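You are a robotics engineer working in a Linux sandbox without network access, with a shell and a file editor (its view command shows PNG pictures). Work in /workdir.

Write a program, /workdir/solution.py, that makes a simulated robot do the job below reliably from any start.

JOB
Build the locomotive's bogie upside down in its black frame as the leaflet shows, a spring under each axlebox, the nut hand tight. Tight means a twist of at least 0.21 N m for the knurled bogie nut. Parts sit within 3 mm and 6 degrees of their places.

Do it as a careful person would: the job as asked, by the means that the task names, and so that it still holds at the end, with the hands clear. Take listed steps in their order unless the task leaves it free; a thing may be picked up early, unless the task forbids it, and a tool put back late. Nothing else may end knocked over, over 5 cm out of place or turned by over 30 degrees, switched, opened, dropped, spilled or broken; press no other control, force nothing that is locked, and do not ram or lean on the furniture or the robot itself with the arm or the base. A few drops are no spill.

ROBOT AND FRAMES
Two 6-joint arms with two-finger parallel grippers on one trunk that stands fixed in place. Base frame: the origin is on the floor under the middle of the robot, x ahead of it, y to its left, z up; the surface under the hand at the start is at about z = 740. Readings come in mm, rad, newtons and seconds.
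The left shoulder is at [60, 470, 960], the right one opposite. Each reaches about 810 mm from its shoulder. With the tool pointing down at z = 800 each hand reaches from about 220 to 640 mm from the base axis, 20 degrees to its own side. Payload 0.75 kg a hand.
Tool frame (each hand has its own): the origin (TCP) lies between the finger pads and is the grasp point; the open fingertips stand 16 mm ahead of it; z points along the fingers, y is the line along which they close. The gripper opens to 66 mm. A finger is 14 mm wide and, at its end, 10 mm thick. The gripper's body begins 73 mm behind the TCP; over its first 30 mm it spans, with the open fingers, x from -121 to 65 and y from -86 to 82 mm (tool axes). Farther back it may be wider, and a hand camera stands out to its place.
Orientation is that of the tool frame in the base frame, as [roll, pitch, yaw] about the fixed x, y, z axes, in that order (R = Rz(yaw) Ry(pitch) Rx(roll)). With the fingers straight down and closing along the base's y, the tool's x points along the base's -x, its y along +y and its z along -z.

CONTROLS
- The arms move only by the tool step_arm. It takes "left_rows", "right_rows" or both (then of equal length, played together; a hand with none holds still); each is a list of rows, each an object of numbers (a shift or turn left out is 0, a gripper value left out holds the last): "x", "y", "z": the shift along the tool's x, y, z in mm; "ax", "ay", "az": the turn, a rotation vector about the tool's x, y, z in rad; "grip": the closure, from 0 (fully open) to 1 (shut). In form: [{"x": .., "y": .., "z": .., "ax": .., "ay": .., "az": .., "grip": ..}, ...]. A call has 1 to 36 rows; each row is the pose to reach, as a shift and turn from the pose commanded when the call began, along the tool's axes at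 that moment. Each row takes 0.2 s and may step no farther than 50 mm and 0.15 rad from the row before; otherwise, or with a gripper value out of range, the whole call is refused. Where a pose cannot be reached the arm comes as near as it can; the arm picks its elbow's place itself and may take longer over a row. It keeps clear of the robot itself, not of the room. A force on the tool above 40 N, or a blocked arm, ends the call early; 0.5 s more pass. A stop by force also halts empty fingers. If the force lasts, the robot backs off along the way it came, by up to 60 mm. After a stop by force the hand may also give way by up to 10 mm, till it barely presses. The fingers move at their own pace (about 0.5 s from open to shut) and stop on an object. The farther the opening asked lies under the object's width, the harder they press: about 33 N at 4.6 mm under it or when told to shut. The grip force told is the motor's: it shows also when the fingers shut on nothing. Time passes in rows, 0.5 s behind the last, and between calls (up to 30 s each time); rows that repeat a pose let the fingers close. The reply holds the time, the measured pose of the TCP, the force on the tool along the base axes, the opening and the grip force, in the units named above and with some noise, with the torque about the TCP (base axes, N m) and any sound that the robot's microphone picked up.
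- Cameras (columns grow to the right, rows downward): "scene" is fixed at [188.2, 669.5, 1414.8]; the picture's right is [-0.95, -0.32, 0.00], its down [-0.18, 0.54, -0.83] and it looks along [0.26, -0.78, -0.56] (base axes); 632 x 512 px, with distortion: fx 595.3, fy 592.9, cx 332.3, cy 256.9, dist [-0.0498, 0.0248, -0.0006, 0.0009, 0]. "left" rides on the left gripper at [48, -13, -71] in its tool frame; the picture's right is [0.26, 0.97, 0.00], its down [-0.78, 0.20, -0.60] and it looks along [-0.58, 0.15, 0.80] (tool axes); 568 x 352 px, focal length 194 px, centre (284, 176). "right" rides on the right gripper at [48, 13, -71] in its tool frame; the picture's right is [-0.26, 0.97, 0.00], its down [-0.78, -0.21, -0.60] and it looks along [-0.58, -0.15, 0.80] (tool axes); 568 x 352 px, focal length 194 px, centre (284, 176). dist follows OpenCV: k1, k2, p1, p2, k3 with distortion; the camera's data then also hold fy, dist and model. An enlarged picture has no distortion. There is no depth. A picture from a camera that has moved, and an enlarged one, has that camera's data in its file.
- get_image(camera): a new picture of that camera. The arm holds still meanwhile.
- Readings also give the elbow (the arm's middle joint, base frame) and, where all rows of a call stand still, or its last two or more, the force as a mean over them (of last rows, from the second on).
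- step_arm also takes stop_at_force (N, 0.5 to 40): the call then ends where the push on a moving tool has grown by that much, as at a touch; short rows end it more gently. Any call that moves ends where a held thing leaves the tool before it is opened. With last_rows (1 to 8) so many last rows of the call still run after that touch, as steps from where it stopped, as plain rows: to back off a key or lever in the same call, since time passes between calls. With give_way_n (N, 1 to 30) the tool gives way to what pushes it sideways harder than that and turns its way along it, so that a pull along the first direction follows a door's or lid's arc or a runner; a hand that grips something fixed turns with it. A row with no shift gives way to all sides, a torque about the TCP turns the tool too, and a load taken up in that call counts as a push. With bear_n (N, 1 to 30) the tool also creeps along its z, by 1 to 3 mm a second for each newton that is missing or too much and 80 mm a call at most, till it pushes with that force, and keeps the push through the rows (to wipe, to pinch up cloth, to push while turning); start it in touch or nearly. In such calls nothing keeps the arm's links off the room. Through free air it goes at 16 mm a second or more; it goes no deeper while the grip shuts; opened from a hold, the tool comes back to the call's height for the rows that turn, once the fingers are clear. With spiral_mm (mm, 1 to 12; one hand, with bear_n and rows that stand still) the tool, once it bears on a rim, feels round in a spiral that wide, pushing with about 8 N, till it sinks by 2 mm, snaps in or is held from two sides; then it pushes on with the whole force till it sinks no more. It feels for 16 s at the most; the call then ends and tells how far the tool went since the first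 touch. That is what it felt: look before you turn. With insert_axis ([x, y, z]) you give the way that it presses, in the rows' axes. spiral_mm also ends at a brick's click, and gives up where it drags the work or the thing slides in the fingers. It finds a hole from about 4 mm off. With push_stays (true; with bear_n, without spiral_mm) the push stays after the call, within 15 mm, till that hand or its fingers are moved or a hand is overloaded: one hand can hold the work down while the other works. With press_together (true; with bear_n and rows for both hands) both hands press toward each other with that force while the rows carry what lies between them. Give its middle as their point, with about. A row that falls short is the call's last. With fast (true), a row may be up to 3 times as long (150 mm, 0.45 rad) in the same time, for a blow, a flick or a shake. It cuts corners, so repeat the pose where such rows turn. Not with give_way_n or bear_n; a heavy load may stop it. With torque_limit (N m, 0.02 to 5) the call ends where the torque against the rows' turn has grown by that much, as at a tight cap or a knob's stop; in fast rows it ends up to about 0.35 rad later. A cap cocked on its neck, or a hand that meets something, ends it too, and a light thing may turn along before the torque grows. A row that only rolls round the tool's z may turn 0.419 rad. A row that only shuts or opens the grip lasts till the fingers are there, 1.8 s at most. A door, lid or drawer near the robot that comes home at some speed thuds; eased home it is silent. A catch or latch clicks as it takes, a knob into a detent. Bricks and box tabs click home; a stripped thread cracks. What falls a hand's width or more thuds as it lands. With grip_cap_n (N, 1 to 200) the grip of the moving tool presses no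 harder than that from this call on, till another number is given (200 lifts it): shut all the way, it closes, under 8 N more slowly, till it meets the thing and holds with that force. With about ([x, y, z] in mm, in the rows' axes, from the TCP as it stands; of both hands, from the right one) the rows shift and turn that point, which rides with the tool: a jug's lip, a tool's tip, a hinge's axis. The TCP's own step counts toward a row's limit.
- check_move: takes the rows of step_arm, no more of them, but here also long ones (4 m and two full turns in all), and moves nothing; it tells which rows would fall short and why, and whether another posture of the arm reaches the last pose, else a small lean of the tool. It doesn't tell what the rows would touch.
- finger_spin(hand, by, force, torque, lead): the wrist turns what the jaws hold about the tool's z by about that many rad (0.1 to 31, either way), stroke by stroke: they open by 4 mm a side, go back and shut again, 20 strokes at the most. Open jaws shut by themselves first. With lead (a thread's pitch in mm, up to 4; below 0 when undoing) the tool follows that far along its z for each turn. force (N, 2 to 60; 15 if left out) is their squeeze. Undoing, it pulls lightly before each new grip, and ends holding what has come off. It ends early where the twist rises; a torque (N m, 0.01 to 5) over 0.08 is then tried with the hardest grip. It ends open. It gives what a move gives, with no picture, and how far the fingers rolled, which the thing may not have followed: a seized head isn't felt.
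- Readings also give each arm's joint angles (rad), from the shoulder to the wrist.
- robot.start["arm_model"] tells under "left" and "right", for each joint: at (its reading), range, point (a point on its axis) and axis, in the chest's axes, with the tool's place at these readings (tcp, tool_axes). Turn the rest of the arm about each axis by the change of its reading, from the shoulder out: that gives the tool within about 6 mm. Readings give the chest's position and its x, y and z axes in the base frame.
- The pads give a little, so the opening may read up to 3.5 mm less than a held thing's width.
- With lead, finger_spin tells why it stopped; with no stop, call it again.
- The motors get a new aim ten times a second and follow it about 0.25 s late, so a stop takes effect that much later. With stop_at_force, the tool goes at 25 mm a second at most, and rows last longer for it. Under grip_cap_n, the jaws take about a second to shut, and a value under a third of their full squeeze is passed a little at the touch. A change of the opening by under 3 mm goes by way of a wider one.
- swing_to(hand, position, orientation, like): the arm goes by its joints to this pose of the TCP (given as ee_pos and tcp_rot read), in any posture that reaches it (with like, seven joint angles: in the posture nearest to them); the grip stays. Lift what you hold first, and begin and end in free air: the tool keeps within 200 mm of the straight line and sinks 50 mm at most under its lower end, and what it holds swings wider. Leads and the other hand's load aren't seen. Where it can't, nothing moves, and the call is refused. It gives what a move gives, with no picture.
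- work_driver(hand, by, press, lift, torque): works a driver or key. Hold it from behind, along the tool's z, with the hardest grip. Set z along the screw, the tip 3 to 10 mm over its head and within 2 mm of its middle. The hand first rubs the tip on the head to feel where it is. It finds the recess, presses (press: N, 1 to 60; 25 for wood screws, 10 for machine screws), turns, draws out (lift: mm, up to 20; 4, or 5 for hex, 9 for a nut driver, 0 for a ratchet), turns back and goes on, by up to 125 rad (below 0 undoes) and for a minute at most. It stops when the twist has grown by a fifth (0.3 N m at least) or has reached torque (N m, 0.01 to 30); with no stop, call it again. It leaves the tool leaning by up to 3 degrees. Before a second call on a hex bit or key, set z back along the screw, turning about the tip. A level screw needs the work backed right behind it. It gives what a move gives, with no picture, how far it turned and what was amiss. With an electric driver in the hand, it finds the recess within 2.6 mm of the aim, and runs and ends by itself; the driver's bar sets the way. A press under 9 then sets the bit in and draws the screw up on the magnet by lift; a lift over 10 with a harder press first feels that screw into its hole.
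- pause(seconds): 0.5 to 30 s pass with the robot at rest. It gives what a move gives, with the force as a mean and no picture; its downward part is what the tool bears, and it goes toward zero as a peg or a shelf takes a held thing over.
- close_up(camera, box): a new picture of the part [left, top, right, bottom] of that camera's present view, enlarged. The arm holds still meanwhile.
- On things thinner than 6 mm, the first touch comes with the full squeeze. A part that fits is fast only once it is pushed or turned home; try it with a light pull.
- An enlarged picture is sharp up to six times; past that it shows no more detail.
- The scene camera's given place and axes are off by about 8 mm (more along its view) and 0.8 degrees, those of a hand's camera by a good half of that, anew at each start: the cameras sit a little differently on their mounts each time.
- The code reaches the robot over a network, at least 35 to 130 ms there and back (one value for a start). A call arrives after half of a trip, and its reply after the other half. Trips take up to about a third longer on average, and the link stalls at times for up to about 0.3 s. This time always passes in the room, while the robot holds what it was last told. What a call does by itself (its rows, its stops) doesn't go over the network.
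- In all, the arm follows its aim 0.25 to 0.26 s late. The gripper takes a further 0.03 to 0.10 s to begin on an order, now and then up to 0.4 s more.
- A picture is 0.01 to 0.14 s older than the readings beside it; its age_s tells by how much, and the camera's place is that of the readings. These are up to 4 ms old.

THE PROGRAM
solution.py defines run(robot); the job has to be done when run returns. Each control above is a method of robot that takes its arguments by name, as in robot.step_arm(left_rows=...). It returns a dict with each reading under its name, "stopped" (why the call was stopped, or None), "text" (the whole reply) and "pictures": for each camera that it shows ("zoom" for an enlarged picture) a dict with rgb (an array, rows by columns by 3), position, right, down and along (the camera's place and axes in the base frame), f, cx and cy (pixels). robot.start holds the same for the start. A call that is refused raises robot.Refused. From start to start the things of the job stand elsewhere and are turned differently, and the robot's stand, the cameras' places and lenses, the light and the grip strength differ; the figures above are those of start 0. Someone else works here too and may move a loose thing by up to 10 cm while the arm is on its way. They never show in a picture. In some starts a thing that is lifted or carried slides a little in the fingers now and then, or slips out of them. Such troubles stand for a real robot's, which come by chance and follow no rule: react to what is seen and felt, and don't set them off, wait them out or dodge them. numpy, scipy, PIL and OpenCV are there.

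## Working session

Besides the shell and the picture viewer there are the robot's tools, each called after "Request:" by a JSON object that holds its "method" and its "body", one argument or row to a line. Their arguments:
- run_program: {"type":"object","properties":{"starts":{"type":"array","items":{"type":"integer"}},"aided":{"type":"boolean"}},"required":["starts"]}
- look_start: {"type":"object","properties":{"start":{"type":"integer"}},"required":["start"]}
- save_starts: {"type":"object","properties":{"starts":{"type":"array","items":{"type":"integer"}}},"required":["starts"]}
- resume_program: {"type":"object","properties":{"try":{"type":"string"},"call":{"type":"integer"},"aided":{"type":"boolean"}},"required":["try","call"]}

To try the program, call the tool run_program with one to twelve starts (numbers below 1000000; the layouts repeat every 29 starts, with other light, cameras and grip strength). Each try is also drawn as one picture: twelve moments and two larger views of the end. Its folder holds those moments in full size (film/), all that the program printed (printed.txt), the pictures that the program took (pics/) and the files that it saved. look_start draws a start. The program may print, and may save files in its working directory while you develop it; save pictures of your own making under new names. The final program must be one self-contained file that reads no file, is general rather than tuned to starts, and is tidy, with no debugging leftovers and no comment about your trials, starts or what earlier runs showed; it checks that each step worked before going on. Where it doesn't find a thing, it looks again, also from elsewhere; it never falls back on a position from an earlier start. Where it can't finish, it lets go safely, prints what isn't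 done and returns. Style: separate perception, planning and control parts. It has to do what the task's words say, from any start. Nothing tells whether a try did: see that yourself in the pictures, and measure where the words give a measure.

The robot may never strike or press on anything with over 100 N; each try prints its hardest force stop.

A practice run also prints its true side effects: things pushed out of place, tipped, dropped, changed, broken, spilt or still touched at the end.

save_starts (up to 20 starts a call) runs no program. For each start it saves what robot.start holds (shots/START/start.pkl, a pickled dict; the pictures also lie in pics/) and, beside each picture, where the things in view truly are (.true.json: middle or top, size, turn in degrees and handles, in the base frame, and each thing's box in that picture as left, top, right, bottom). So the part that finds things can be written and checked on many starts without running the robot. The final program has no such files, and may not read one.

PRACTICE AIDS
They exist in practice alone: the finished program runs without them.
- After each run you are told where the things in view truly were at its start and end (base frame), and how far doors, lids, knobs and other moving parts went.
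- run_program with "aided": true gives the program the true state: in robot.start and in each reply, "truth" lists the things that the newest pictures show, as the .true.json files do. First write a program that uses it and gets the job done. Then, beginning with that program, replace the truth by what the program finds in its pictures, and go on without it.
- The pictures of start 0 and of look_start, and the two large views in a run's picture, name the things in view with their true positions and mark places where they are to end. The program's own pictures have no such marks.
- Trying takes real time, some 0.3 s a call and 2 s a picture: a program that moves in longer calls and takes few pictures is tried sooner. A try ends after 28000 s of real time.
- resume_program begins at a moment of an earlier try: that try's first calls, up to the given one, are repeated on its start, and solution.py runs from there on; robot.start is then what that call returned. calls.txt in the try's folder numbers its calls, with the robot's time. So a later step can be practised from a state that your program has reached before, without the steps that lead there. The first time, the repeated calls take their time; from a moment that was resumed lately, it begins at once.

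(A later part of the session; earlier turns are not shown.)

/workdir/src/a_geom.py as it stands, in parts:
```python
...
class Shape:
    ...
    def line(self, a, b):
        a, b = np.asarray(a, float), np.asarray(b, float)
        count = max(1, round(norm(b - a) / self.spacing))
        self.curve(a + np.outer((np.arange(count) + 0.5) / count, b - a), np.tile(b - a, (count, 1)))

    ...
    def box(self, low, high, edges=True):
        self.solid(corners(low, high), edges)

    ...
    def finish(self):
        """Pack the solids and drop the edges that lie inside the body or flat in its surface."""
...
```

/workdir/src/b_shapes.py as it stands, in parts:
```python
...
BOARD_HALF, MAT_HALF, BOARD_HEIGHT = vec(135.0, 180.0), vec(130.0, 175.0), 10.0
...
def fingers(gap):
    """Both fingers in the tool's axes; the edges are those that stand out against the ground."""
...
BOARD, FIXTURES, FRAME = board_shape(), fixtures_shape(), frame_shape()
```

```bash
cd /workdir && cat src/a_geom.py src/b_shapes.py
```

```text
import copy
import functools
import math
import time

import cv2
import numpy as np
from scipy.optimize import least_squares
from scipy.spatial import ConvexHull
from scipy.spatial.transform import Rotation

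# ======================================================================================
# Geometry helpers (mm, rad; a pose is a 4 x 4 matrix)
# ======================================================================================

EX, EY, EZ = np.eye(3)
rad = math.radians


def vec(*values):
    return np.array(values, float)


def norm(v):
    return float(np.linalg.norm(v))


def unit(v):
    v = np.asarray(v, float)
    return v / np.maximum(np.linalg.norm(v, axis=-1, keepdims=True), 1e-12)


def turn(rotvec):
    return cv2.Rodrigues(np.asarray(rotvec, float))[0]


def turn_of(matrix):
    return Rotation.from_matrix(matrix[:3, :3]).as_rotvec()


def rot_x(a):
    c, s = math.cos(a), math.sin(a)
    return np.array([[1, 0, 0], [0, c, -s], [0, s, c]])


def rot_y(a):
    c, s = math.cos(a), math.sin(a)
    return np.array([[c, 0, s], [0, 1, 0], [-s, 0, c]])


def rot_z(a):
    c, s = math.cos(a), math.sin(a)
    return np.array([[c, -s, 0], [s, c, 0], [0, 0, 1]])


def pose(position=(0, 0, 0), rotation=None):
    matrix = np.eye(4)
    matrix[:3, 3] = position
    if rotation is not None:
        matrix[:3, :3] = rotation
    return matrix


def inverse(p):
    return pose(-p[:3, :3].T @ p[:3, 3], p[:3, :3].T)


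def apply(p, points):
    return np.asarray(points, float) @ p[:3, :3].T + p[:3, 3]


def shifted(p, shift):
    return pose(p[:3, 3] + shift, p[:3, :3])


def nudged(p, step):
    """The pose shifted by step[:3] and turned about its own origin by step[3:] (outer axes)."""
    return pose(p[:3, 3] + step[:3], turn(step[3:]) @ p[:3, :3])


def difference(a, b):
    """The step that takes pose b to pose a."""
    return np.r_[a[:3, 3] - b[:3, 3], turn_of(a[:3, :3] @ b[:3, :3].T)]


def blend(a, b, share):
    return nudged(a, share * difference(b, a))


def angle_between(a, b):
    return math.acos(max(-1.0, min(1.0, float(unit(a) @ unit(b)))))


def swing(a, b):
    """The shortest rotation that takes direction a to direction b."""
    axis = np.cross(a, b)
    if norm(axis) < 1e-9:
        axis = np.cross(a, EX if abs(unit(a)[0]) < 0.9 else EY)
    return turn(unit(axis) * angle_between(a, b))


def wrap(angle):
    return (angle + math.pi) % (2 * math.pi) - math.pi


def circle(radius, count):
    a = np.arange(count) * 2 * math.pi / count
    return np.c_[np.cos(a), np.sin(a), np.zeros(count)] * radius


def corners(low, high):
    return np.array([[x, y, z] for x in (low[0], high[0]) for y in (low[1], high[1])
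                     for z in (low[2], high[2])], float)


class Shape:
    """A rigid thing made of convex solids, with the edges that a camera sees on it."""

    SKIN = 0.25

    def __init__(self, spacing):
        self.spacing = spacing
        self.hulls, self.planes, self.barrels = [], [], []
        self.points, self.tangents = np.zeros((0, 3)), np.zeros((0, 3))

    def line(self, a, b):
        a, b = np.asarray(a, float), np.asarray(b, float)
        count = max(1, round(norm(b - a) / self.spacing))
        self.curve(a + np.outer((np.arange(count) + 0.5) / count, b - a), np.tile(b - a, (count, 1)))

    def curve(self, points, tangents):
        self.points = np.vstack([self.points, points])
        self.tangents = np.vstack([self.tangents, unit(tangents)])

    def ring(self, radius, place):
        points = circle(radius, max(12, round(2 * math.pi * radius / self.spacing)))
        self.curve(apply(place, points), np.cross(EZ, points) @ place[:3, :3].T)

    def solid(self, points, edges=True):
        hull = ConvexHull(points)
        self.hulls.append(hull.points[hull.vertices])
        self.planes.append(np.unique(hull.equations.round(6), axis=0))
        for face, neighbours in enumerate(hull.neighbors if edges else ()):
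            for corner, other in enumerate(neighbours):
                if other > face and hull.equations[face, :3] @ hull.equations[other, :3] < 0.95:
                    self.line(*hull.points[np.delete(hull.simplices[face], corner)])

    def box(self, low, high, edges=True):
        self.solid(corners(low, high), edges)

    def lathe(self, profile, place=np.eye(4), rings=None):
        """A convex body of revolution about the z of place; profile lists (radius, z)."""
        self.solid(apply(place, np.vstack([circle(r, 16) + z * EZ for r, z in profile])), edges=False)
        for index in range(len(profile)) if rings is None else rings:
            self.ring(profile[index][0], place @ pose(profile[index][1] * EZ))
        for (r0, z0), (r1, z1) in zip(profile, profile[1:]):
            count = round(abs(z1 - z0) / self.spacing)
            if count and abs(r1 - r0) < 0.2 * abs(z1 - z0):
                share = (np.arange(count) + 0.5) / count
                self.barrels.append((place, r0 + share * (r1 - r0), z0 + share * (z1 - z0)))

    def finish(self):
        """Pack the solids and drop the edges that lie inside the body or flat in its surface."""
        most = max(len(p) for p in self.planes)
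        self.packed = np.array([np.vstack([p] + [p[:1]] * (most - len(p))) for p in self.planes], np.float32)
        self.vertices = np.vstack(self.hulls)
        self.low, self.high = self.vertices.min(0), self.vertices.max(0)
        side = unit(np.cross(self.tangents, vec(0.31, 0.53, 0.79)))
        other = np.cross(self.tangents, side)
        filled = sum((self.distance(self.points + 0.2 * (c * side + s * other)) < 0).astype(int)
                     for c, s, _ in circle(1.0, 24))
        straight = np.abs(self.tangents).max(1) > 0.9999
        keep = (filled < 23) & ~(straight & (abs(filled - 12) <= 1))
        self.points, self.tangents = self.points[keep], self.tangents[keep]
        return self

    def heights(self, points):
        flat = self.packed.reshape(-1, 4)
        values = np.asarray(points, np.float32) @ flat[:, :3].T + flat[:, 3]
        return values.reshape(len(points), *self.packed.shape[:2])

    def distance(self, points):
        """A lower bound of each point's distance from the body (below zero inside)."""
        return self.heights(points).max(2).min(1)

    def hides(self, points, eye, grown=-SKIN):
        """Which of the points the body hides from the eye."""
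        start = self.heights(points) - grown
        slope = self.heights([eye]) - grown - start
        with np.errstate(divide="ignore", invalid="ignore"):
            share = -start / slope
        enter = np.where(slope < 0, share, 0).max(2)
        leave = np.where(slope >= 0, share, 1).min(2)
        return (np.minimum(leave, 1) > np.maximum(enter, 0)).any(1)

    def outline(self, eye):
        """Points and tangents of the edges and contours seen from the eye (own axes)."""
        points, tangents = [self.points], [self.tangents]
        for place, radii, heights in self.barrels:
            local = place[:3, :3].T @ (eye - place[:3, 3])
            reach, bearing = math.hypot(local[0], local[1]), math.atan2(local[1], local[0])
            if reach > 1.05 * radii.max():
                for a in (bearing + np.arccos(radii / reach), bearing - np.arccos(radii / reach)):
                    points.append(apply(place, np.c_[radii * np.cos(a), radii * np.sin(a), heights]))
                    tangents.append(np.tile(place[:3, 2], (len(radii), 1)))
        points, tangents = np.vstack(points), np.vstack(tangents)
        seen = ~self.hides(points, eye)
        return points[seen], tangents[seen]


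# ======================================================================================
# The things of the job and the hand, as shapes
# ======================================================================================

TABLE = 740.0
BOARD_HALF, MAT_HALF, BOARD_HEIGHT = vec(135.0, 180.0), vec(130.0, 175.0), 10.0
KEEP_PLATE_REST, WASHER_REST = vec(38, -95, 24), vec(-100, -90, 20)
PLATE_TOP, SLOT_FLOOR, STUD_TOP = 52.0, 14.0, 78.0
SLOTS = [(x, y) for x in (60.0, -60.0) for y in (30.0, -30.0)]
TIP, PAD_X = 16.0, 3.8


def board_shape():
    """The parts board; only the rim of its green mat counts as an edge."""
    shape = Shape(3.0)
    shape.box((*-BOARD_HALF, 0), (*BOARD_HALF, BOARD_HEIGHT), edges=False)
    mat = [(x * MAT_HALF[0], y * MAT_HALF[1], BOARD_HEIGHT) for x, y in ((1, 1), (-1, 1), (-1, -1), (1, -1))]
    for a, b in zip(mat, mat[1:] + mat[:1]):
        shape.line(a, b)
    return shape.finish()


def fixtures_shape():
    """The wooden stands, rails and pegs on the board."""
    shape = Shape(3.0)
    for side in (1, -1):
        shape.box((18, -103 + 30 * side, 10), (78, -87 + 30 * side, 20))
        for y in (20, 125):
            shape.box((53 + 30 * side, y - 12, 10), (63 + 30 * side, y + 12, 46))
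            for prong in (1, -1):
                shape.box((53 + 30 * side, y + 5.7 * prong, 46), (63 + 30 * side, y + 12 * prong, 53))
    for y in (-35, 25, 85, 145):
        shape.lathe([(3.6, 10), (3.6, 16)], pose((-100, y, 0)))
    shape.lathe([(7, 10), (7, 18)], pose((*WASHER_REST[:2], 0)))
    shape.lathe([(3.5, 18), (3.5, 24)], pose((*WASHER_REST[:2], 0)))
    return shape.finish()


def frame_shape():
    shape, top, floor = Shape(1.5), PLATE_TOP - 0.3, SLOT_FLOOR - 0.3
    for side in (1, -1):
        inner, outer = 24.05 * side, 35.85 * side
        shape.box((-91.6, inner, 0.4), (91.6, outer, floor))
        shape.box((-48.4, inner, floor), (48.4, outer, top))
        shape.box((84.2 * side, -24.05, 0.4), (91.6 * side, 24.05, 16.7))
        shape.lathe([(2.6, top), (2.6, 57), (1.5, 59)], pose((0, 30 * side, 0)), rings=[2])
        for end in (1, -1):
            shape.box((71.6 * end, inner, floor), (91.6 * end, outer, top))
            shape.lathe([(3.7, floor), (3.7, 19), (2.3, 21)], pose((60 * end, 30 * side, 0)), rings=[2])
    shape.box((-21.9, -24.05, 0.4), (21.9, 24.05, 21.4))
    shape.lathe([(4, 21.4), (4, STUD_TOP - 1.5), (2.6, STUD_TOP)], rings=[2])
    return shape.finish()


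def spring_shape():
    shape = Shape(0.5)
    shape.lathe([(5.3, -7), (5.9, -6.2), (5.9, 6.2), (5.3, 7)], rings=[1, 2])
    return shape.finish()


def axlebox_shape():
    shape, wide, inner, groove = Shape(0.7), 9.3, 6.6, 5.35
    arc = [(groove * math.cos(a), 4.9 - groove * math.sin(a)) for a in np.linspace(0, math.pi / 2, 6)]
    for side in (1, -1):
        for (x0, z0), (x1, z1) in zip(arc, arc[1:]):
            shape.solid([(side * x, y, z) for y in (-wide, wide)
                         for x, z in ((x0, z0), (x1, z1), (x0, -10.99), (x1, -10.99))], edges=False)
            for y in (-wide, wide):
                shape.line((side * x0, y, z0), (side * x1, y, z1))
        shape.solid([(side * x, y, z) for y in (-inner, inner) for x, z in
                     ((groove, -11), (8.7, -11), (10.9, -7), (10.9, 10.5), (groove + 1.3, 10.5), (groove, 8))])
        for face in (1, -1):
            shape.solid([(side * x, face * y, z) for x in (groove, 15)
                         for y, z in ((wide, -11), (inner + 1.5, -11), (inner, -7), (inner, 11), (wide, 11))])
        shape.line((-groove, side * wide, -11), (groove, side * wide, -11))
    return shape.finish()


def wheel_set_shape():
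    """The axle lies along z."""
    shape = Shape(2.0)
    shape.lathe([(6.5, -15.6), (6.5, 15.6)])
    for side in (pose(), pose(rotation=rot_x(math.pi))):
        shape.lathe([(5, 16.6), (5, 42)], side, rings=[])
        shape.lathe([(39, 42), (39, 44.1)], side)
        shape.lathe([(36.7, 44.1), (36, 53)], side, rings=[1])
        for z in (42, 53):
            shape.ring(30.6, side @ pose(z * EZ))
    return shape.finish()


def keep_plate_shape():
    shape = Shape(1.5)
    shape.box((-22, -36, -4), (22, 36, 4))
    shape.ring(4.35, pose(4 * EZ))
    for side in (1, -1):
        shape.ring(2.8, pose((0, 30 * side, 4)))
        for end in (1, -1):
            shape.box((22 * end, 24 * side, -4), (88 * end, 36 * side, -0.6))
    return shape.finish()


def washer_shape():
    shape = Shape(0.7)
    shape.lathe([(11.5, -2), (11.5, 2)])
    for z in (-2, 2):
        shape.ring(4.5, pose(z * EZ))
    return shape.finish()


def nut_shape():
    shape = Shape(0.8)
    shape.lathe([(14, -3), (14, 9)])
    shape.lathe([(8.7, -9), (8.7, -3)], rings=[0])
    for z in (-9, 9):
        shape.ring(4.8, pose(z * EZ))
    return shape.finish()


@functools.lru_cache(maxsize=None)
def fingers(gap):
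    """Both fingers in the tool's axes; the edges are those that stand out against the ground."""
    shape = Shape(0.5)
    blade = ([(x, y, TIP) for x in (-1.18, 8.83) for y in (0, 1.8)]
             + [(x, y, -40) for x in (-21.33, 19.8) for y in (5.67, 27.1)])
    root = [(x, y, z) for y in (6.5, 32) for x, z in
            ((-21.3, -40), (19, -38), (27, -47), (28.5, -54), (22, -62), (20, -86), (-27, -86), (-27, -56))]
    edges = [((-0.5, 0, TIP), (8.2, 0, TIP)), ((-1.5, 0.1, 15), (-9.8, 2.43, -8)), ((9, 2.25, 15), (12.75, 10.84, -4))]
    for side in (vec(1, 1, 1), vec(1, -1, 1)):
        for points in (blade, root):
            shape.solid((points + gap / 2 * EY) * side, edges=False)
        for edge in edges:
            shape.line(*(edge + gap / 2 * EY) * side)
    return shape.finish()


BOARD, FIXTURES, FRAME = board_shape(), fixtures_shape(), frame_shape()
```

```bash
cd /workdir && cat src/c_vision.py src/d_calib.py
```

```text
# ======================================================================================
# Perception: pictures, and fitting a shape's edges to them
# ======================================================================================

class View:
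    """One picture, with the pose of its camera (x right, y down, z ahead)."""

    def __init__(self, picture, camera, blur=0.9):
        self.rgb = picture["rgb"]
        self.f, self.centre = picture["f"], vec(picture["cx"], picture["cy"]) - 0.5
        self.size = vec(self.rgb.shape[1], self.rgb.shape[0])
        self.camera = camera
        self.screens, self.maps = [], None
        self.tone = cv2.GaussianBlur(np.log(self.rgb.astype(np.float32) + 25), (0, 0), blur)

    def showing(self, image, blur=0.9):
        """The same view with the edges of another, single-channel image."""
        view = copy.copy(self)
        view.tone, view.maps = cv2.GaussianBlur(np.dstack([image] * 3).astype(np.float32), (0, 0), blur), None
        return view

    @property
    def eye(self):
        return self.camera[:3, 3]

    def local(self, points):
        return (np.asarray(points, float) - self.eye) @ self.camera[:3, :3]

    def project(self, points):
        local = self.local(points)
        return self.centre + self.f * local[..., :2] / np.maximum(local[..., 2:], 1.0)

    def rays(self, pixels):
        flat = (np.asarray(pixels, float) - self.centre) / self.f
        return unit(np.concatenate([flat, np.ones(flat.shape[:-1] + (1,))], -1)) @ self.camera[:3, :3].T

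    def on_level(self, pixels, height):
        rays = self.rays(pixels)
        return self.eye + rays * ((height - self.eye[2]) / np.minimum(rays[..., 2:], -1e-3))

    def sees(self, points, border=3):
        """Which points lie in the picture and behind none of its screens (shape, pose, margin)."""
        pixels = self.project(points)
        seen = (self.local(points)[:, 2] > 5) & ((pixels > border) & (pixels < self.size - 1 - border)).all(1)
        for shape, place, margin in self.screens:
            if seen.any():
                back = inverse(place)
                seen[seen] = ~shape.hides(apply(back, points[seen]), apply(back, self.eye), margin)
        return seen

    def sample(self, image, pixels):
        grid = np.asarray(pixels, np.float32)
        return cv2.remap(image, grid[..., 0], grid[..., 1], cv2.INTER_LINEAR, borderMode=cv2.BORDER_REPLICATE)

    def edges_of(self, shape, place):
        """The shape's visible edge points: in space, in the picture, and their normals there."""
        points, tangents = shape.outline(apply(inverse(place), self.eye))
        points, tangents = apply(place, points), tangents @ place[:3, :3].T
        seen = self.sees(points)
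        points, tangents = points[seen], tangents[seen]
        pixels = self.project(points)
        along = self.project(points + 0.1 * tangents) - pixels
        scale = 0.1 * self.f / self.local(points)[:, 2]
        keep = np.linalg.norm(along, axis=1) > 0.3 * scale
        along = unit(along[keep])
        return points[keep], pixels[keep], np.c_[-along[:, 1], along[:, 0]]

    def contrast(self, pixels, normals, reach):
        """How strongly the picture changes across each edge point, at each offset within reach."""
        offsets = np.arange(-reach - 2, reach + 3)
        line = pixels[:, None] + offsets[None, :, None] * normals[:, None]
        along = 1.5 * np.c_[normals[:, 1], -normals[:, 0]][:, None]
        ahead, behind = self.sample(self.tone, line + along), self.sample(self.tone, line - along)
        profile = (ahead + behind + self.sample(self.tone, line)) / 3
        across = np.linalg.norm(profile[:, 2:] - profile[:, :-2], axis=2) / 2
        lengthwise = np.linalg.norm(ahead - behind, axis=2)[:, 1:-1] / 3
        return np.maximum(across - lengthwise, 0)

    def nearest_edges(self, pixels, normals, reach):
        """For each point, the offset of the likeliest edge along its normal and its weight."""
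        strength = self.contrast(pixels, normals, reach)
        before, here, after = strength[:, :-2], strength[:, 1:-1], strength[:, 2:]
        offsets = np.arange(-reach, reach + 1)
        weight = here ** 2 / (here ** 2 + EDGE_CONTRAST ** 2)
        merit = np.sqrt(here) * weight * (here >= before) * (here > after) * np.exp(-1.5 * (offsets / reach) ** 2)
        rows, best = np.arange(len(pixels)), merit.argmax(1)
        b, h, a = before[rows, best], here[rows, best], after[rows, best]
        fine = np.clip(0.5 * (a - b) / np.maximum(2 * h - a - b, 1e-6), -0.5, 0.5)
        return offsets[best] + fine, weight[rows, best] * (merit[rows, best] > 0)

    def pixel_rates(self, points, normals):
        """How each point's pixel moves along its normal as the point moves in space."""
        local = self.local(points)
        rates = np.c_[normals, -(normals * local[:, :2]).sum(1) / local[:, 2]] * (self.f / local[:, 2:])
        return rates @ self.camera[:3, :3].T


EDGE_CONTRAST = 0.03


def spread(shift, angle):
    """The information matrix of a pose known to these deviations (each a number or three)."""
    return np.diag(1 / np.r_[np.ones(3) * shift, np.ones(3) * angle] ** 2)


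class Fit:
    """A fitted pose, the share of the shape's edges that the pictures bear out, and their number."""

    def __init__(self, place, score, count, information=None):
        self.pose, self.score, self.count, self.information = place, score, count, information


def fit_edges(shape, place, views, prior, reaches=(8, 5, 3, 3, 2), expected=None):
    """Move the shape till its edges lie on those of the views; prior ties it to the expected pose."""
    expected = place if expected is None else expected
    score, count, information = 0.0, 0, np.zeros((6, 6))
    for reach in reaches:
        rates, offsets, weights = [np.zeros((0, 6))], [np.zeros(0)], [np.zeros(0)]
        for view in views:
            points, pixels, normals = view.edges_of(shape, place)
            if len(points):
                offset, weight = view.nearest_edges(pixels, normals, reach)
                rate = view.pixel_rates(points, normals)
                rates.append(np.c_[rate, np.cross(points - place[:3, 3], rate)])
                offsets.append(offset)
                weights.append(weight)
        rates, offsets, weights = np.vstack(rates), np.concatenate(offsets), np.concatenate(weights)
        if len(offsets) < 8:
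            return Fit(place, 0.0, 0, information)
        pull, step = prior @ difference(expected, place), np.zeros(6)
        for width in (0.6 * reach, 0.45 * reach, 0.35 * reach):
            robust = weights / (1 + ((offsets - rates @ step) / width) ** 2) ** 2
            weighted = rates * (robust / (1.5 * max(width, 1.0)) ** 2)[:, None]
            information = weighted.T @ rates
            step = np.linalg.solve(information + prior, weighted.T @ offsets + pull)
        place = nudged(place, step)
        score = float(np.mean(weights * np.exp(-0.5 * ((offsets - rates @ step) / 1.2) ** 2)))
        count = len(offsets)
    return Fit(place, score, count, information)


def slide_search(shape, place, view, reach, most=300):
    """The shape slid across the view, by up to reach pixels, to where most edges bear it out."""
    points, pixels, normals = view.edges_of(shape, place)
    if len(points) < 8:
        return Fit(place, 0.0, 0)
    pick = np.linspace(0, len(points) - 1, min(most, len(points))).astype(int)
    maps = edge_maps(view)
    bins = np.round(np.arctan2(normals[pick, 1], normals[pick, 0]) / math.pi * len(maps)).astype(int) % len(maps)
    reach = min(int(reach), EDGE_MAP_RIM)
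    total = np.zeros((2 * reach + 1, 2 * reach + 1), np.float32)
    for (u, v), index in zip(np.round(pixels[pick]).astype(int) + EDGE_MAP_RIM, bins):
        total += maps[index][v - reach:v + reach + 1, u - reach:u + reach + 1]
    v, u = np.unravel_index(total.argmax(), total.shape)
    middle = points.mean(0)
    ray = view.rays(view.project(middle) + vec(u - reach, v - reach))
    shift = view.eye + ray * norm(middle - view.eye) - middle
    return Fit(shifted(place, shift), float(total[v, u]) / len(pick), len(points))


EDGE_MAP_RIM = 160


def edge_maps(view, count=12):
    """For each edge direction, how near each pixel is to a clear edge of that direction."""
    if view.maps is None:
        gx, gy = cv2.Sobel(view.tone, -1, 1, 0) / 8, cv2.Sobel(view.tone, -1, 0, 1) / 8
        xx, xy, yy = (cv2.GaussianBlur((a * b).sum(2), (0, 0), 0.8) for a, b in ((gx, gx), (gx, gy), (gy, gy)))
        power = np.sqrt((xx - yy) ** 2 + 4 * xy ** 2)
        weight = power / (power + (1.5 * EDGE_CONTRAST) ** 2)
        direction = 0.5 * np.arctan2(2 * xy, xx - yy)
        view.maps = []
        for index in range(count):
            agree = weight * np.exp(-(np.sin(direction - index * math.pi / count) / 0.3) ** 2)
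            agree = cv2.GaussianBlur(cv2.dilate(agree.astype(np.float32), np.ones((3, 3))), (0, 0), 1.0)
            view.maps.append(np.pad(agree, EDGE_MAP_RIM))
    return view.maps


# ======================================================================================
# Perception: where the hands and their cameras truly are
# ======================================================================================

def flat_pose(x, y, yaw):
    return pose((x, y, TABLE), rot_z(yaw))


def yaw_of(place):
    return math.atan2(place[1, 0], place[0, 0])


def greenness(view):
    return view.tone[..., 1] - view.tone[..., 0]


def spot_board(view):
    """A first guess of the board's pose: where a mat-sized patch of green lies on the table."""
    cell, rim = 5.0, 20.0
    x, y = np.meshgrid(np.arange(50, 1000, cell), np.arange(-600, 600, cell), indexing="ij")
    ground = np.dstack([x, y, np.full(x.shape, TABLE + BOARD_HEIGHT)])
    green = (greenness(view) > 0.06) & (np.abs(view.tone[..., 2] - view.tone[..., 1]) < 0.17)
    votes = view.sample(np.where(green, 1, -0.7).astype(np.float32), view.project(ground))
    votes *= view.sees(ground.reshape(-1, 3)).reshape(x.shape)
    u, v = np.meshgrid(*[np.arange(-250, 251, cell)] * 2, indexing="ij")
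    guesses = []
    for yaw in np.radians(np.arange(-90, 90, 6)):
        outside = (np.abs(np.dstack([u, v]) @ rot_z(yaw)[:2, :2]) - MAT_HALF).max(2)
        pattern = np.where(outside < 0, 1, np.where(outside < rim, -1.5, 0)).astype(np.float32)
        match = cv2.filter2D(votes, -1, pattern, borderType=cv2.BORDER_CONSTANT) / (outside < 0).sum()
        best = np.unravel_index(match.argmax(), match.shape)
        guesses.append(Fit(flat_pose(x[best], y[best], yaw), float(match[best]), 0))
    return max(guesses, key=lambda guess: guess.score)


def fit_board(view, guess, rough):
    view = view.showing(greenness(view), 0.3)
    if not rough:
        return fit_edges(BOARD, guess, [view], spread(20, 0.1), (4, 3, 2, 2))
    starts = [slide_search(BOARD, nudged(guess, np.r_[0, 0, 0, tilt]), view, 25).pose
              for tilt in (0 * EX, 0.07 * EX, -0.07 * EX, 0.07 * EY, -0.07 * EY)]
    return max((fit_edges(BOARD, start, [view], spread(30, 0.1), (16, 12, 9, 6, 4, 3, 2, 2)) for start in starts),
               key=lambda fit: fit.score)


def fit_fingers(views):
    shape, tool = fingers(round(views[0].gap)), views[0].tool
    bare = [copy.copy(view) for view in views]
    for view in bare:
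        view.screens = []
    fits = [fit_edges(shape, slide_search(shape, tool, view, 70).pose, bare, spread(10, 0.01), (24, 16, 10, 6, 4, 3, 2))
            for view in bare]
    return max(fits, key=lambda fit: fit.score)


class Calibration:
    """Finds the joints' offsets and the cameras' mounts from sightings of things that lie flat."""

    def __init__(self, arms):
        self.arms = arms
        self.sightings, self.things = [], {}
        self.values = np.zeros((len(arms), 12))

    def add(self, arm, view, fit, name=None):
        """Note a fit of the named thing; without a name it is one of the arm's own fingers."""
        lever = np.eye(6)
        lever[:3, 3:] = np.cross(fit.pose[:3, 3] - view.eye, np.eye(3))
        wobble = lever @ np.linalg.inv(spread(0.3, 0.001) if name else spread(0.05, 0.001)) @ lever.T
        doubt = np.linalg.inv(fit.information + spread(100, 1)) + wobble
        weight = np.linalg.cholesky(np.linalg.inv(doubt)).T
        self.sightings.append((self.arms.index(arm), view.joints, view.camera, fit.pose, weight, name))
        if name and name not in self.things:
            self.things[name] = vec(*fit.pose[:2, 3], yaw_of(fit.pose))

    def misfits(self, values, things):
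        mounts = [nudged(arm.nominal_mount, v[6:]) for arm, v in zip(self.arms, values)]
        rows = []
        for index, joints, camera, seen, weight, name in self.sightings:
            thing = np.eye(4)
            if name:
                thing = inverse(self.arms[index].chain.tool(joints + values[index, :6])) @ flat_pose(*things[name])
            rows.append(weight @ difference(camera @ inverse(mounts[index]) @ thing, seen))
        return np.array(rows)

    def solve(self):
        count, usual = self.values.size, np.r_[[rad(2.5)] * 6, [3.5] * 3, [rad(0.5)] * 3]

        def unpack(x):
            return x[:count].reshape(-1, 12), dict(zip(self.things, x[count:].reshape(-1, 3)))

        def residuals(x):
            rows = self.misfits(*unpack(x))
            rows /= (1 + (rows ** 2).sum(1, keepdims=True) / 30) ** 0.25
            return np.r_[rows.ravel(), (unpack(x)[0] / usual).ravel()]

        start = np.concatenate([self.values.ravel(), *self.things.values()])
        self.values, self.things = unpack(least_squares(residuals, start, x_scale="jac", max_nfev=12).x)
        for arm, v in zip(self.arms, self.values):
            arm.offsets, arm.mount = v[:6].copy(), nudged(arm.nominal_mount, v[6:])
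        return np.linalg.norm(self.misfits(self.values, self.things), axis=1)
```

```bash
cd /workdir && cat src/e_kin.py src/g_arm.py src/h_eyes.py; cat /tmp/e.py; cat dev/env.py dev/devlib.py dev/build.py
```

```text
# ======================================================================================
# Planning: the arm's kinematics
# ======================================================================================

UPPER_ARM, FOREARM, HAND = vec(60.0, 0.0, 300.0), 300.0, 199.7
JOINT_LOW = vec(-2.9, -1.55, 0.50, -2.4, 0.28, -2.9)
JOINT_HIGH = vec(2.9, 1.19, 2.75, 2.4, 2.12, 2.9)


def pointing(yaw=0.0, lean=0.0, bearing=0.0):
    """Tool axes with the fingers down, turned by yaw, their tips swung out by lean toward bearing."""
    return turn(lean * vec(math.sin(bearing), -math.cos(bearing), 0)) @ rot_z(yaw) @ np.diag([-1.0, 1.0, -1.0])


class Chain:
    """The six joints of one arm, from the shoulder out."""

    def __init__(self, shoulder):
        self.shoulder = np.asarray(shoulder, float)

    def tool(self, q):
        upper = rot_z(q[0]) @ rot_y(q[1])
        fore = upper @ rot_y(q[2])
        hand = fore @ rot_z(q[3]) @ rot_y(q[4]) @ rot_z(q[5])
        return pose(self.shoulder + upper @ UPPER_ARM + FOREARM * fore[:, 2] + HAND * hand[:, 2], hand)

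    def joints(self, tools):
        """The elbow-up joint angles for one tool pose or a stack of them."""
        x, y, z = np.moveaxis(tools[..., :3, 3] - HAND * tools[..., :3, 2] - self.shoulder, -1, 0)
        upper, crank = norm(UPPER_ARM), math.atan2(UPPER_ARM[0], UPPER_ARM[2])
        bend = np.arccos(np.clip((x * x + y * y + z * z - upper ** 2 - FOREARM ** 2) / (2 * upper * FOREARM), -1, 1))
        waist = np.arctan2(y, x)
        rise = np.arctan2(np.hypot(x, y), z) - np.arctan2(FOREARM * np.sin(bend), upper + FOREARM * np.cos(bend))
        cw, sw, cp, sp = np.cos(waist), np.sin(waist), np.cos(rise + bend), np.sin(rise + bend)
        fore = np.stack([np.stack(axis, -1) for axis in ((cw * cp, sw * cp, -sp), (-sw, cw, 0 * sw),
                                                         (cw * sp, sw * sp, cp))], -2)
        m = fore @ tools[..., :3, :3]
        return np.stack([waist, rise - crank, bend + crank, np.arctan2(m[..., 1, 2], m[..., 0, 2]),
                         np.arccos(np.clip(m[..., 2, 2], -1, 1)), np.arctan2(m[..., 2, 1], -m[..., 2, 0])], -1)

    def slack(self, tools):
        """How far the joints stay from their limits (below zero: out of reach)."""
        q = self.joints(tools)
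        return np.minimum(q - JOINT_LOW, JOINT_HIGH - q).min(-1)

    def bearing(self, point):
        return math.atan2(point[1] - self.shoulder[1], point[0] - self.shoulder[0])

    def within_reach(self, tool):
        """The pose drawn in toward the shoulder as far as the elbow needs."""
        inward = -rot_z(self.bearing(tool[:3, 3]))[:, 0]
        for _ in range(60):
            if self.joints(tool)[2] > JOINT_LOW[2]:
                break
            tool = shifted(tool, 2 * inward)
        return tool

    def sweep(self, a, b):
        """Tool poses from a to b with all joints turning evenly, never sagging under the line."""
        qa, qb = self.joints(a), self.joints(b)
        count = 1 + int(max(norm(b[:3, 3] - a[:3, 3]) / 12, np.abs(qb - qa).max() / 0.06))
        tools = []
        for share in np.arange(1, count + 1) / count:
            tool = self.tool(qa + share * (qb - qa))
            level = shifted(tool, EZ * (a[2, 3] + share * (b[2, 3] - a[2, 3]) - tool[2, 3]))
            tools.append(level if self.slack(level) > -0.05 else tool)
        return tools


def line(a, b, step=6.0):
    """Poses along the straight way from a to b."""
    way = difference(b, a)
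    count = 1 + int(max(norm(way[:3]) / step, norm(way[3:]) / 0.05))
    return [nudged(a, way * k / count) for k in range(1, count + 1)]

# ======================================================================================
# Control: one arm, its gripper and its camera
# ======================================================================================

OPENING = 66.0
ROW_TIME, MOST_ROWS = 0.2, 36
CLEAR_PIXEL = (284, 75)
BRISK, STEADY, GENTLE = 170.0, 70.0, 25.0
PLAY = vec(2.2, 13.0, 5.5, 2.5, 3.0, 3.3) / 1000
LEAST_TURN = vec(1.0, 1.5, 3.0, 5.0, 1.5, 6.0) / 1000


class Trouble(Exception):
    """A step did not go as planned."""


def camera_pose(picture):
    axes = np.array([picture["right"], picture["down"], picture["along"]]).T
    return pose(picture["position"], Rotation.from_matrix(axes).as_matrix())


class Arm:
    """Moves one tool through true poses, making up for the joints' offsets and friction."""

    def __init__(self, robot, side):
        self.robot, self.side = robot, side
        start = robot.start
        self.chain = Chain(vec(*start["chest position"]) + start["arm_model"][side]["point"][1])
        self.offsets, self.trim = np.zeros(6), np.zeros(6)
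        self.take(start)
        self.aim = self.chain.tool(self.read)
        self.nominal_mount = inverse(self.aim) @ camera_pose(start["pictures"][side])
        self.mount = self.nominal_mount
        self.sag, self.heading = vec(0, -0.005, 0, 0, 0, 0), np.zeros(6)
        self.picture_size = vec(*start["pictures"][side]["rgb"].shape[1::-1])
        self.lens = {key: start["pictures"][side][key] for key in ("f", "cx", "cy")}
        self.load = None

    def take(self, reply):
        axes = Rotation.from_euler("xyz", reply[self.side + "_tcp_rot"]).as_matrix()
        self.read = self.chain.joints(pose(reply[self.side + "_ee_pos"], axes))
        self.gap = reply[self.side + "_finger_gap"]
        self.reply = reply

    @property
    def tool(self):
        return self.chain.tool(self.read + self.trim + self.offsets)

    # ---- moving ----

    def play_rows(self, aims, grip=None, **options):
        """Send the aims, in as many calls as it takes."""
        for first in range(0, len(aims), MOST_ROWS):
            batch, back, rows = aims[first:first + MOST_ROWS], inverse(self.aim), []
            for aim in batch:
                step = back @ aim
                rows.append(dict(zip(("x", "y", "z", "ax", "ay", "az"), map(float, np.r_[step[:3, 3], turn_of(step)]))))
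                if grip is not None:
                    rows[-1]["grip"] = float(grip)
            self.take(self.robot.step_arm(**{self.side + "_rows": rows}, **options))
            self.aim = batch[-1]
            log("rows", self.side, len(rows), self.reply["stopped"], self.tool[:3, 3], self.gap)  # DEV
            short = [key for key in self.reply if "out of reach" in key]
            if self.reply["stopped"] or short:
                self.lose_aim()
                raise Trouble(self.reply["stopped"] or short[0])

    def lose_aim(self):
        self.aim = self.chain.tool(self.read)

    def drive(self, way, trust):
        """Take the joints through the angles, each aim leading by the joint's sag and play.

        A joint that has next to no way to go keeps its aim. Trust is the weight that the lag
        seen at the end gets in the estimate of the sag.
        """
        aim, last, moved, aims = self.chain.joints(self.aim), self.read.copy(), np.zeros(6, bool), []
        for index, q in enumerate(way):
            ahead = way[min(index + 2, len(way) - 1)] - last
            going = np.abs(ahead) > LEAST_TURN
            self.heading[going], last[going] = np.sign(ahead)[going], q[going]
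            moved |= going
            aim = np.where(moved, q + self.sag + self.heading * PLAY, aim)
            aims.append(self.chain.tool(aim))
        self.play_rows(aims)
        self.sag += trust * moved * (aim - self.read - self.heading * PLAY - self.sag)

    def follow(self, tools, speed=STEADY, trust=0.8):
        """Go through the poses, easing in and out."""
        path = np.vstack([self.read, self.chain.joints(np.array(tools)) - self.trim - self.offsets])
        here = [self.chain.tool(q) for q in path]
        steps = [difference(b, a) for a, b in zip(here, here[1:])]
        clock = np.cumsum([0] + [max(norm(s[:3]) / speed, norm(s[3:]) / min(0.55, speed / 200), 1e-6) for s in steps])
        count = math.ceil(clock[-1] / ROW_TIME)
        moments = np.arange(1, count + 1) / count * clock[-1]
        moments = np.r_[moments[0] / 8, moments[:-1], moments[-1] - moments[0] / 4, moments[-1]]
        self.drive(np.array([np.interp(moments, clock, column) for column in path.T]).T, trust)

    def creep(self, shift, trust=0.45):
        """Shift the tool by a few millimetres with three joints only, so that the others stay stuck."""
        here, used = self.chain.tool(self.read)[:3, 3], [0, 1, 4]
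        rates = np.array([self.chain.tool(self.read + 1e-4 * np.eye(6)[j])[:3, 3] - here for j in used]).T / 1e-4
        step = np.zeros(6)
        step[used] = np.linalg.solve(rates.T @ rates + 100 * np.eye(3), rates.T @ shift)
        count = max(2, math.ceil(norm(shift) / GENTLE / ROW_TIME))
        self.drive([self.read + step * k / count for k in range(1, count + 1)], trust)

    def open_to(self, gap):
        self.play_rows([self.aim] * 2, grip=np.clip(1 - gap / OPENING, 0, 1))

    # ---- looking ----

    def camera_at(self, tool):
        return tool @ self.mount

    def facing(self, target, axes, distance, pixel=CLEAR_PIXEL):
        """The tool pose with these axes whose camera has the target at that pixel and distance."""
        ray = unit(vec(pixel[0] - self.lens["cx"], pixel[1] - self.lens["cy"], self.lens["f"]))
        return pose(target - axes @ apply(self.mount, distance * ray), axes)

    def look(self, around=None, magnification=6.0):
        """A picture; if points are given, enlarged to hold them, by magnification at the most."""
        if around is None:
            picture = self.robot.get_image(camera=self.side)["pictures"][self.side]
        else:
            local = apply(inverse(self.camera_at(self.tool)), np.atleast_2d(around))
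            pixels = vec(self.lens["cx"], self.lens["cy"]) + self.lens["f"] * local[:, :2] / np.maximum(local[:, 2:], 20)
            pixels = np.clip(pixels, 0, self.picture_size)
            half = self.picture_size / 2 * np.clip((np.ptp(pixels, axis=0) / self.picture_size).max(), 1 / magnification, 1)
            middle = np.clip((pixels.min(0) + pixels.max(0)) / 2, half, self.picture_size - half)
            box = [float(v) for v in np.r_[middle - half, middle + half]]
            picture = self.robot.close_up(camera=self.side, box=box)["pictures"]["zoom"]
        shown = self.chain.joints(camera_pose(picture) @ inverse(self.nominal_mount))
        self.trim = shown - self.read
        view = View(picture, None)
        view.joints, view.gap, view.side = shown, self.gap, self.side
        self.orient(view)
        keep_view(view, picture)  # DEV
        return view

    def orient(self, view):
        """Give the view its camera's pose and the fingers that screen it, by the present calibration."""
        view.tool = self.chain.tool(view.joints + self.offsets)
        view.camera = self.camera_at(view.tool)
        view.screens = [(fingers(round(view.gap)), view.tool, 0.8)]

# ======================================================================================
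# Control: getting to know the hands and the table
# ======================================================================================

def varied(arm, tools, count):
    """So many of the poses, as unlike in their joints as can be, in an order that is quick to visit."""
    joints = arm.chain.joints(np.array(tools)) * vec(2, 3, 2, 2, 2, 0.8)
    chosen = [int(np.argmin(np.linalg.norm(joints - np.median(joints, 0), axis=1)))]
    while len(chosen) < min(count, len(tools)):
        chosen.append(int(np.linalg.norm(joints[:, None] - joints[chosen], axis=2).min(1).argmax()))
    return [tools[index] for index in sorted(chosen, key=lambda index: joints[index, 5])]


class Bench:
    """The two arms and what they know of the table."""

    def __init__(self, robot):
        self.robot = robot
        self.left, self.right = Arm(robot, "left"), Arm(robot, "right")
        self.calibration = Calibration([self.left, self.right])
        self.board = None

    def soar(self, arm, goal):
        """Go to a pose high above everything on the table."""
        arm.follow(arm.chain.sweep(arm.tool, goal), BRISK)

    def park(self, arm):
        self.soar(arm, pose((320, arm.chain.shoulder[1], 1020), pointing()))

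    def find_board(self, arm):
        side = np.sign(arm.chain.shoulder[1])
        for x, y, z, yaw, lean in ((330, 70, 1040, 0, 15), (330, 180, 1080, -35, 25), (380, 20, 1000, -20, 0)):
            self.soar(arm, pose((x, side * y, z), pointing(side * rad(yaw), rad(lean), side * rad(yaw))))
            view = arm.look()
            guess = spot_board(view)
            fit = fit_board(view, guess.pose, rough=True)
            log("board", arm.side, guess.score, fit.score, fit.count, fit.pose[:3, 3])  # DEV
            if guess.score > 0.3 and fit.score > 0.5 and fit.count > 170:
                return view, fit
        raise Trouble("the parts board was not found")

    def calibrate(self, arm):
        """Look at the board from many postures, and at the fingertips."""
        calibration = self.calibration
        view, fit = self.find_board(arm)
        calibration.add(arm, view, fit, "board")
        calibration.solve()
        centre = flat_pose(*calibration.things["board"])[:3, 3]
        tools = [arm.facing(centre, pointing(rad(yaw), rad(lean), arm.chain.bearing(centre) + rad(aside)), distance)
                 for yaw in range(0, 360, 30) for lean in (0, 15, 30, 42) for aside in (-35, 0, 35)
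                 for distance in (270, 340)]
        tools = [tool for tool in tools if arm.chain.slack(tool) > 0.03 and tool[2, 3] > TABLE + 165
                 and 290 < tool[0, 3] < centre[0] + 40 and abs(arm.chain.joints(tool)[5]) < 2.3]
        seen_fingers = False
        for index, tool in enumerate(varied(arm, tools, 8)):
            self.soar(arm, tool)
            view = arm.look()
            fit = fit_board(view, flat_pose(*calibration.things["board"]), rough=True)
            log("  view", fit.score, fit.count, view.joints)  # DEV
            if fit.score > 0.5 and fit.count > 120:
                calibration.add(arm, view, fit, "board")
            if index > 1 and not seen_fingers:
                views = [arm.look(apply(arm.tool, (PAD_X, side * 36, 12)), 4) for side in (1, -1)]
                fit = fit_fingers(views)
                log("  fingers", fit.score)  # DEV
                seen_fingers = fit.score > 0.8
                if seen_fingers:
                    calibration.add(arm, views[0], fit)
            misfits = calibration.solve()
        log(misfits, calibration.values * np.r_[[57.3] * 6, 1, 1, 1, [57.3] * 3], calibration.things)  # DEV
        self.board = flat_pose(*calibration.things["board"])
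def run(robot):
    b=Bench(robot); L,R=b.left,b.right; S=[]
    try:
        b.park(R); b.calibrate(L); b.park(L); b.calibrate(R)
        b.soar(L,pose((150,800,1000),pointing(rad(60))))
        sc=robot.start['pictures']['scene']; d=np.array(sc['down']); al=np.array(sc['along']); rt=np.array(sc['right'])
        for a in (0,90,180,270):
            Rr=np.array([rt,np.cross(d,rt),d]).T@rot_z(rad(a)); g=pose((420,-200,900),Rotation.from_matrix(Rr).as_matrix())
            if R.chain.slack(g)<0: log('skip',a,R.chain.joints(g)); continue
            b.soar(R,g); c=apply(R.tool,(0,0,-85))-sc['position']; u=sc['cx']+sc['f']*c@rt/(c@al); v=sc['cy']+sc['f']*c@d/(c@al)
            S.append((R.tool,robot.close_up(camera='scene',box=[float(x) for x in (u-92,v-75,u+92,v+75)])['pictures']['zoom']))
        # touch tests with the open and half-open fingers
        R.open_to(20)
        for ax,a in ((1,0),(1,25),(1,-25),(1,40),(0,25),(0,-25),(1,0)):
            Rr=pointing()@turn(np.eye(3)[ax]*rad(a)); g=pose((400,-470,800),Rr)
            b.soar(R,shifted(g,EZ*60)); low=(fingers(20).vertices@Rr.T)[:,2].min()
            g=pose((400,-470,TABLE-low),Rr); R.follow(line(R.tool,shifted(g,EZ*12)),STEADY); zs=[]
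            for k in range(11):
                z=R.tool[2,3]; t=g[:3,3]-R.tool[:3,3]; t[2]=-2; R.creep(t*[.5,.5,1] if k<3 else t*[0,0,1],trust=0.45 if k<3 else 1); zs.append(R.tool[2,3]-g[2,3])
                if len(zs)>4 and zs[-4]-zs[-1]<0.8: break
            log('touch',ax,a,np.array(zs),R.gap)
            R.follow(line(R.tool,shifted(g,EZ*60)),STEADY)
    finally: dump(S=S,cal=b.calibration.values,things=b.calibration.things)
import glob as _g
for _f in sorted(_g.glob('/workdir/src/*.py')): exec(compile(open(_f).read(),_f,'exec'))
for _f in ('devlib','dv','plot','truth'): exec(open('/workdir/dev/%s.py'%_f).read().split("if __name__")[0])
def log(*a): print(*a)
def load(run):
    d=pickle.load(open(sorted(glob.glob(f'/workdir/runs/{run}*'))[0]+'/views.pkl','rb')); V=[]
    for e in d['views']:
        v=View(e['picture'],e['camera']); v.__dict__.update({k:e[k] for k in e if k not in('camera',)}); V.append(v)
    return V,d
def bright(rgb,g=0.7): return np.clip(255*(rgb/255.)**g,0,255).astype(np.uint8)
class FakeRobot:
    def __init__(s,n): s.start=pickle.load(open(f'/workdir/shots/{n}/start.pkl','rb'))
def arms_of(n):
    r=FakeRobot(n); return {s:Arm(r,s) for s in ('left','right')}
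def greyed(v):
    g=np.stack(np.meshgrid(np.arange(0,568,4),np.arange(0,352,4)),-1).reshape(-1,2)
    seen=v.sees(v.eye+300*v.rays(g),-5); im=bright(v.rgb).copy()
    for u,w in g[~seen]: im[w,u]=(255,0,0)
    return im
def calibrated8():
    V,d=load('008'); A=arms_of(0); vals,th=pickle.load(open('/workdir/dev/cal8.pkl','rb'))
    for a,v in zip(A.values(),vals): a.offsets,a.mount=v[:6].copy(),nudged(a.nominal_mount,v[6:])
    for v in V: A[v.side].orient(v)
    return V,flat_pose(*th['board'])
def ortho(v,P,x0,x1,y0,y1,z,res):
    X,Y=np.meshgrid(np.arange(x0,x1,res),np.arange(y1,y0,-res)); pts=apply(P,np.dstack([X,Y,X*0+z]))
    im=cv2.remap(bright(v.rgb),*v.project(pts).astype(np.float32).transpose(2,0,1),cv2.INTER_CUBIC)
    for x in np.arange(math.ceil(x0/20)*20,x1,20): u=int((x-x0)/res); cv2.line(im,(u,0),(u,6),(255,0,0)); cv2.putText(im,'%d'%x,(u-10,28),0,0.35,(255,0,0))
    for y in np.arange(math.ceil(y0/20)*20,y1,20): u=int((y1-y)/res); cv2.line(im,(0,u),(6,u),(255,0,0)); cv2.putText(im,'%d'%y,(8,u+4),0,0.35,(255,0,0))
    return im

import pickle
np.set_printoptions(precision=2, suppress=True, linewidth=200)
VIEWS, TAG = [], [""]
def log(*a):
    with open("log.txt", "a") as f: print(*a, file=f)
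def keep_view(view, picture):
    VIEWS.append(dict(picture=picture, camera=view.camera, joints=view.joints, gap=view.gap, side=view.side, tag=TAG[0]))
def dump(name="views.pkl", **extra):
    pickle.dump(dict(views=VIEWS, **extra), open(name, "wb"))
"""python3 dev/build.py [final | EXPERIMENT.py]"""
import glob,sys,re
arg=sys.argv[1] if len(sys.argv)>1 else None
text=''.join(open(f).read()+'\n' for f in sorted(glob.glob('/workdir/src/*.py')))
if arg=='final':
    text=''.join(l for l in text.splitlines(True) if not l.rstrip().endswith('# DEV'))
    text=re.sub(r'\n{4,}','\n\n\n',text).rstrip()+'\n'
else:
    text+=open('/workdir/dev/devlib.py').read()
    if arg: text+='\n'+open(arg).read()
compile(text,'solution.py','exec')
open('/workdir/solution.py','w').write(text); print(len(text.splitlines()),'lines')
```

```bash
cd /workdir && python3 - <<'E'
s=open('src/b_shapes.py').read()
s=s.replace("""    shape.box((*-BOARD_HALF, 0), (*BOARD_HALF, BOARD_HEIGHT), edges=False)
    mat =""","""    shape.box((*-BOARD_HALF, 0), (*BOARD_HALF, BOARD_HEIGHT), edges=False)
    shape.finish()
    mat =""").replace("""        shape.line(a, b)
    return shape.finish()


def fixtures""","""        shape.line(a, b)
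    return shape


def fixtures""")
open('src/b_shapes.py','w').write(s)
E
python3 - <<'E'
exec(open('/workdir/dev/env.py').read())
print(len(BOARD.points),len(fingers(66).points),len(FRAME.points))
for f in (spring_shape,axlebox_shape,wheel_set_shape,keep_plate_shape,washer_shape,nut_shape):
    s=f(); print(f.__name__,len(s.points),len(s.hulls),s.low,s.high)
E
cp /tmp/e.py dev/e_cal.py; python3 dev/build.py dev/e_cal.py
```

```text
408 216 2366
spring_shape 148 1 [-5.9 -5.9 -7. ] [5.9 5.9 7. ]
axlebox_shape 1104 16 [-15.   -9.3 -11. ] [15.   9.3 11. ]
wheel_set_shape 1126 7 [-39. -39. -53.] [39. 39. 53.]
keep_plate_shape 1144 5 [-88. -36.  -4.] [88. 36.  4.]
washer_shape 278 1 [-11.5 -11.5  -2. ] [11.5 11.5  2. ]
nut_shape 360 2 [-14. -14.  -9.] [14. 14.  9.]
961 lines
```

Request:
{"method": "run_program", "body": {
  "starts": [0],
  "aided": true
}}

```text
start 0: the program crashed; ended at 146 s after 75 calls; force stops 0; side effects: none; picture: runs/015_start0/film.png
truly, at the start (base frame, mm): bogie frame middle [499.0, -334.0, 779.0], turned -14.0 degrees; bogie spring middle [357.0, 21.0, 757.0], turned 173.0 degrees; bronze axlebox middle [377.0, 73.0, 761.0], turned -30.0 degrees; bogie spring middle [283.0, 34.0, 746.0], turned -90.0 degrees; bronze axlebox middle [509.0, -159.0, 751.0], turned 3.0 degrees; bogie spring middle [385.0, 112.0, 757.0], turned -91.0 degrees; bronze axlebox middle [587.0, 23.0, 751.0], turned -115.0 degrees; bogie spring middle [283.0, 67.0, 746.0], turned -90.0 degrees; bronze axlebox middle [413.0, 204.0, 761.0], turned 25.0 degrees; wheel set middle [515.0, 220.0, 783.0], turned 138.0 degrees; wheel set middle [495.0, 64.0, 791.0], turned -90.0 degrees; keep plate middle [475.0, -50.0, 764.0], turned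 0.0 degrees; thick washer middle [337.0, -45.0, 760.0], turned -90.0 degrees; knurled bogie nut middle [322.0, -259.0, 749.0], turned 37.0 degrees; bogie parts board middle [437.0, 44.0, 766.0], turned -90.0 degrees; whistle disc middle [459.0, 343.0, 758.0], turned -90.0 degrees
truly, at the end (base frame, mm): bogie frame middle [499.0, -334.0, 779.0], turned -14.0 degrees; bogie spring middle [357.0, 21.0, 757.0], turned 173.0 degrees; bronze axlebox middle [377.0, 73.0, 761.0], turned -30.0 degrees; bogie spring middle [283.0, 34.0, 746.0], turned -90.0 degrees; bronze axlebox middle [509.0, -159.0, 751.0], turned 3.0 degrees; bogie spring middle [385.0, 112.0, 757.0], turned -91.0 degrees; bronze axlebox middle [587.0, 23.0, 751.0], turned -115.0 degrees; bogie spring middle [283.0, 67.0, 746.0], turned -90.0 degrees; bronze axlebox middle [413.0, 204.0, 761.0], turned 25.0 degrees; wheel set middle [515.0, 220.0, 783.0], turned 138.0 degrees; wheel set middle [495.0, 64.0, 791.0], turned -90.0 degrees; keep plate middle [475.0, -50.0, 764.0], turned 0.0 degrees; thick washer middle [337.0, -45.0, 760.0], turned -90.0 degrees; knurled bogie nut middle [322.0, -259.0, 749.0], turned 37.0 degrees; green t-shirt middle [457.0, -609.0, 773.0]; bogie leaflet middle [725.0, -184.0, 873.0], turned -93.0 degrees
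Traceback (most recent call last):
  File "solution.py", line 955, in run
    g=pose((400,-470,TABLE-low),Rr); R.follow(line(R.tool,shifted(g,EZ*12)),STEADY); zs=[]
                                     ~~~~~~~~^^^^^^^^^^^^^^^^^^^^^^^^^^^^^^^^^^^^^^
  File "solution.py", line 805, in follow
    self.drive(np.array([np.interp(moments, clock, column) for column in path.T]).T, trust)
    ~~~~~~~~~~^^^^^^^^^^^^^^^^^^^^^^^^^^^^^^^^^^^^^^^^^^^^^^^^^^^^^^^^^^^^^^^^^^^^^^^^^^^^^
  File "solution.py", line 793, in drive
    self.play_rows(aims)
    ~~~~~~~~~~~~~~^^^^^^
  File "solution.py", line 774, in play_rows
    raise Trouble(self.reply["stopped"] or short[0])
<run_path>.Trouble: right hand out of reach, approached as far as the arm can
```

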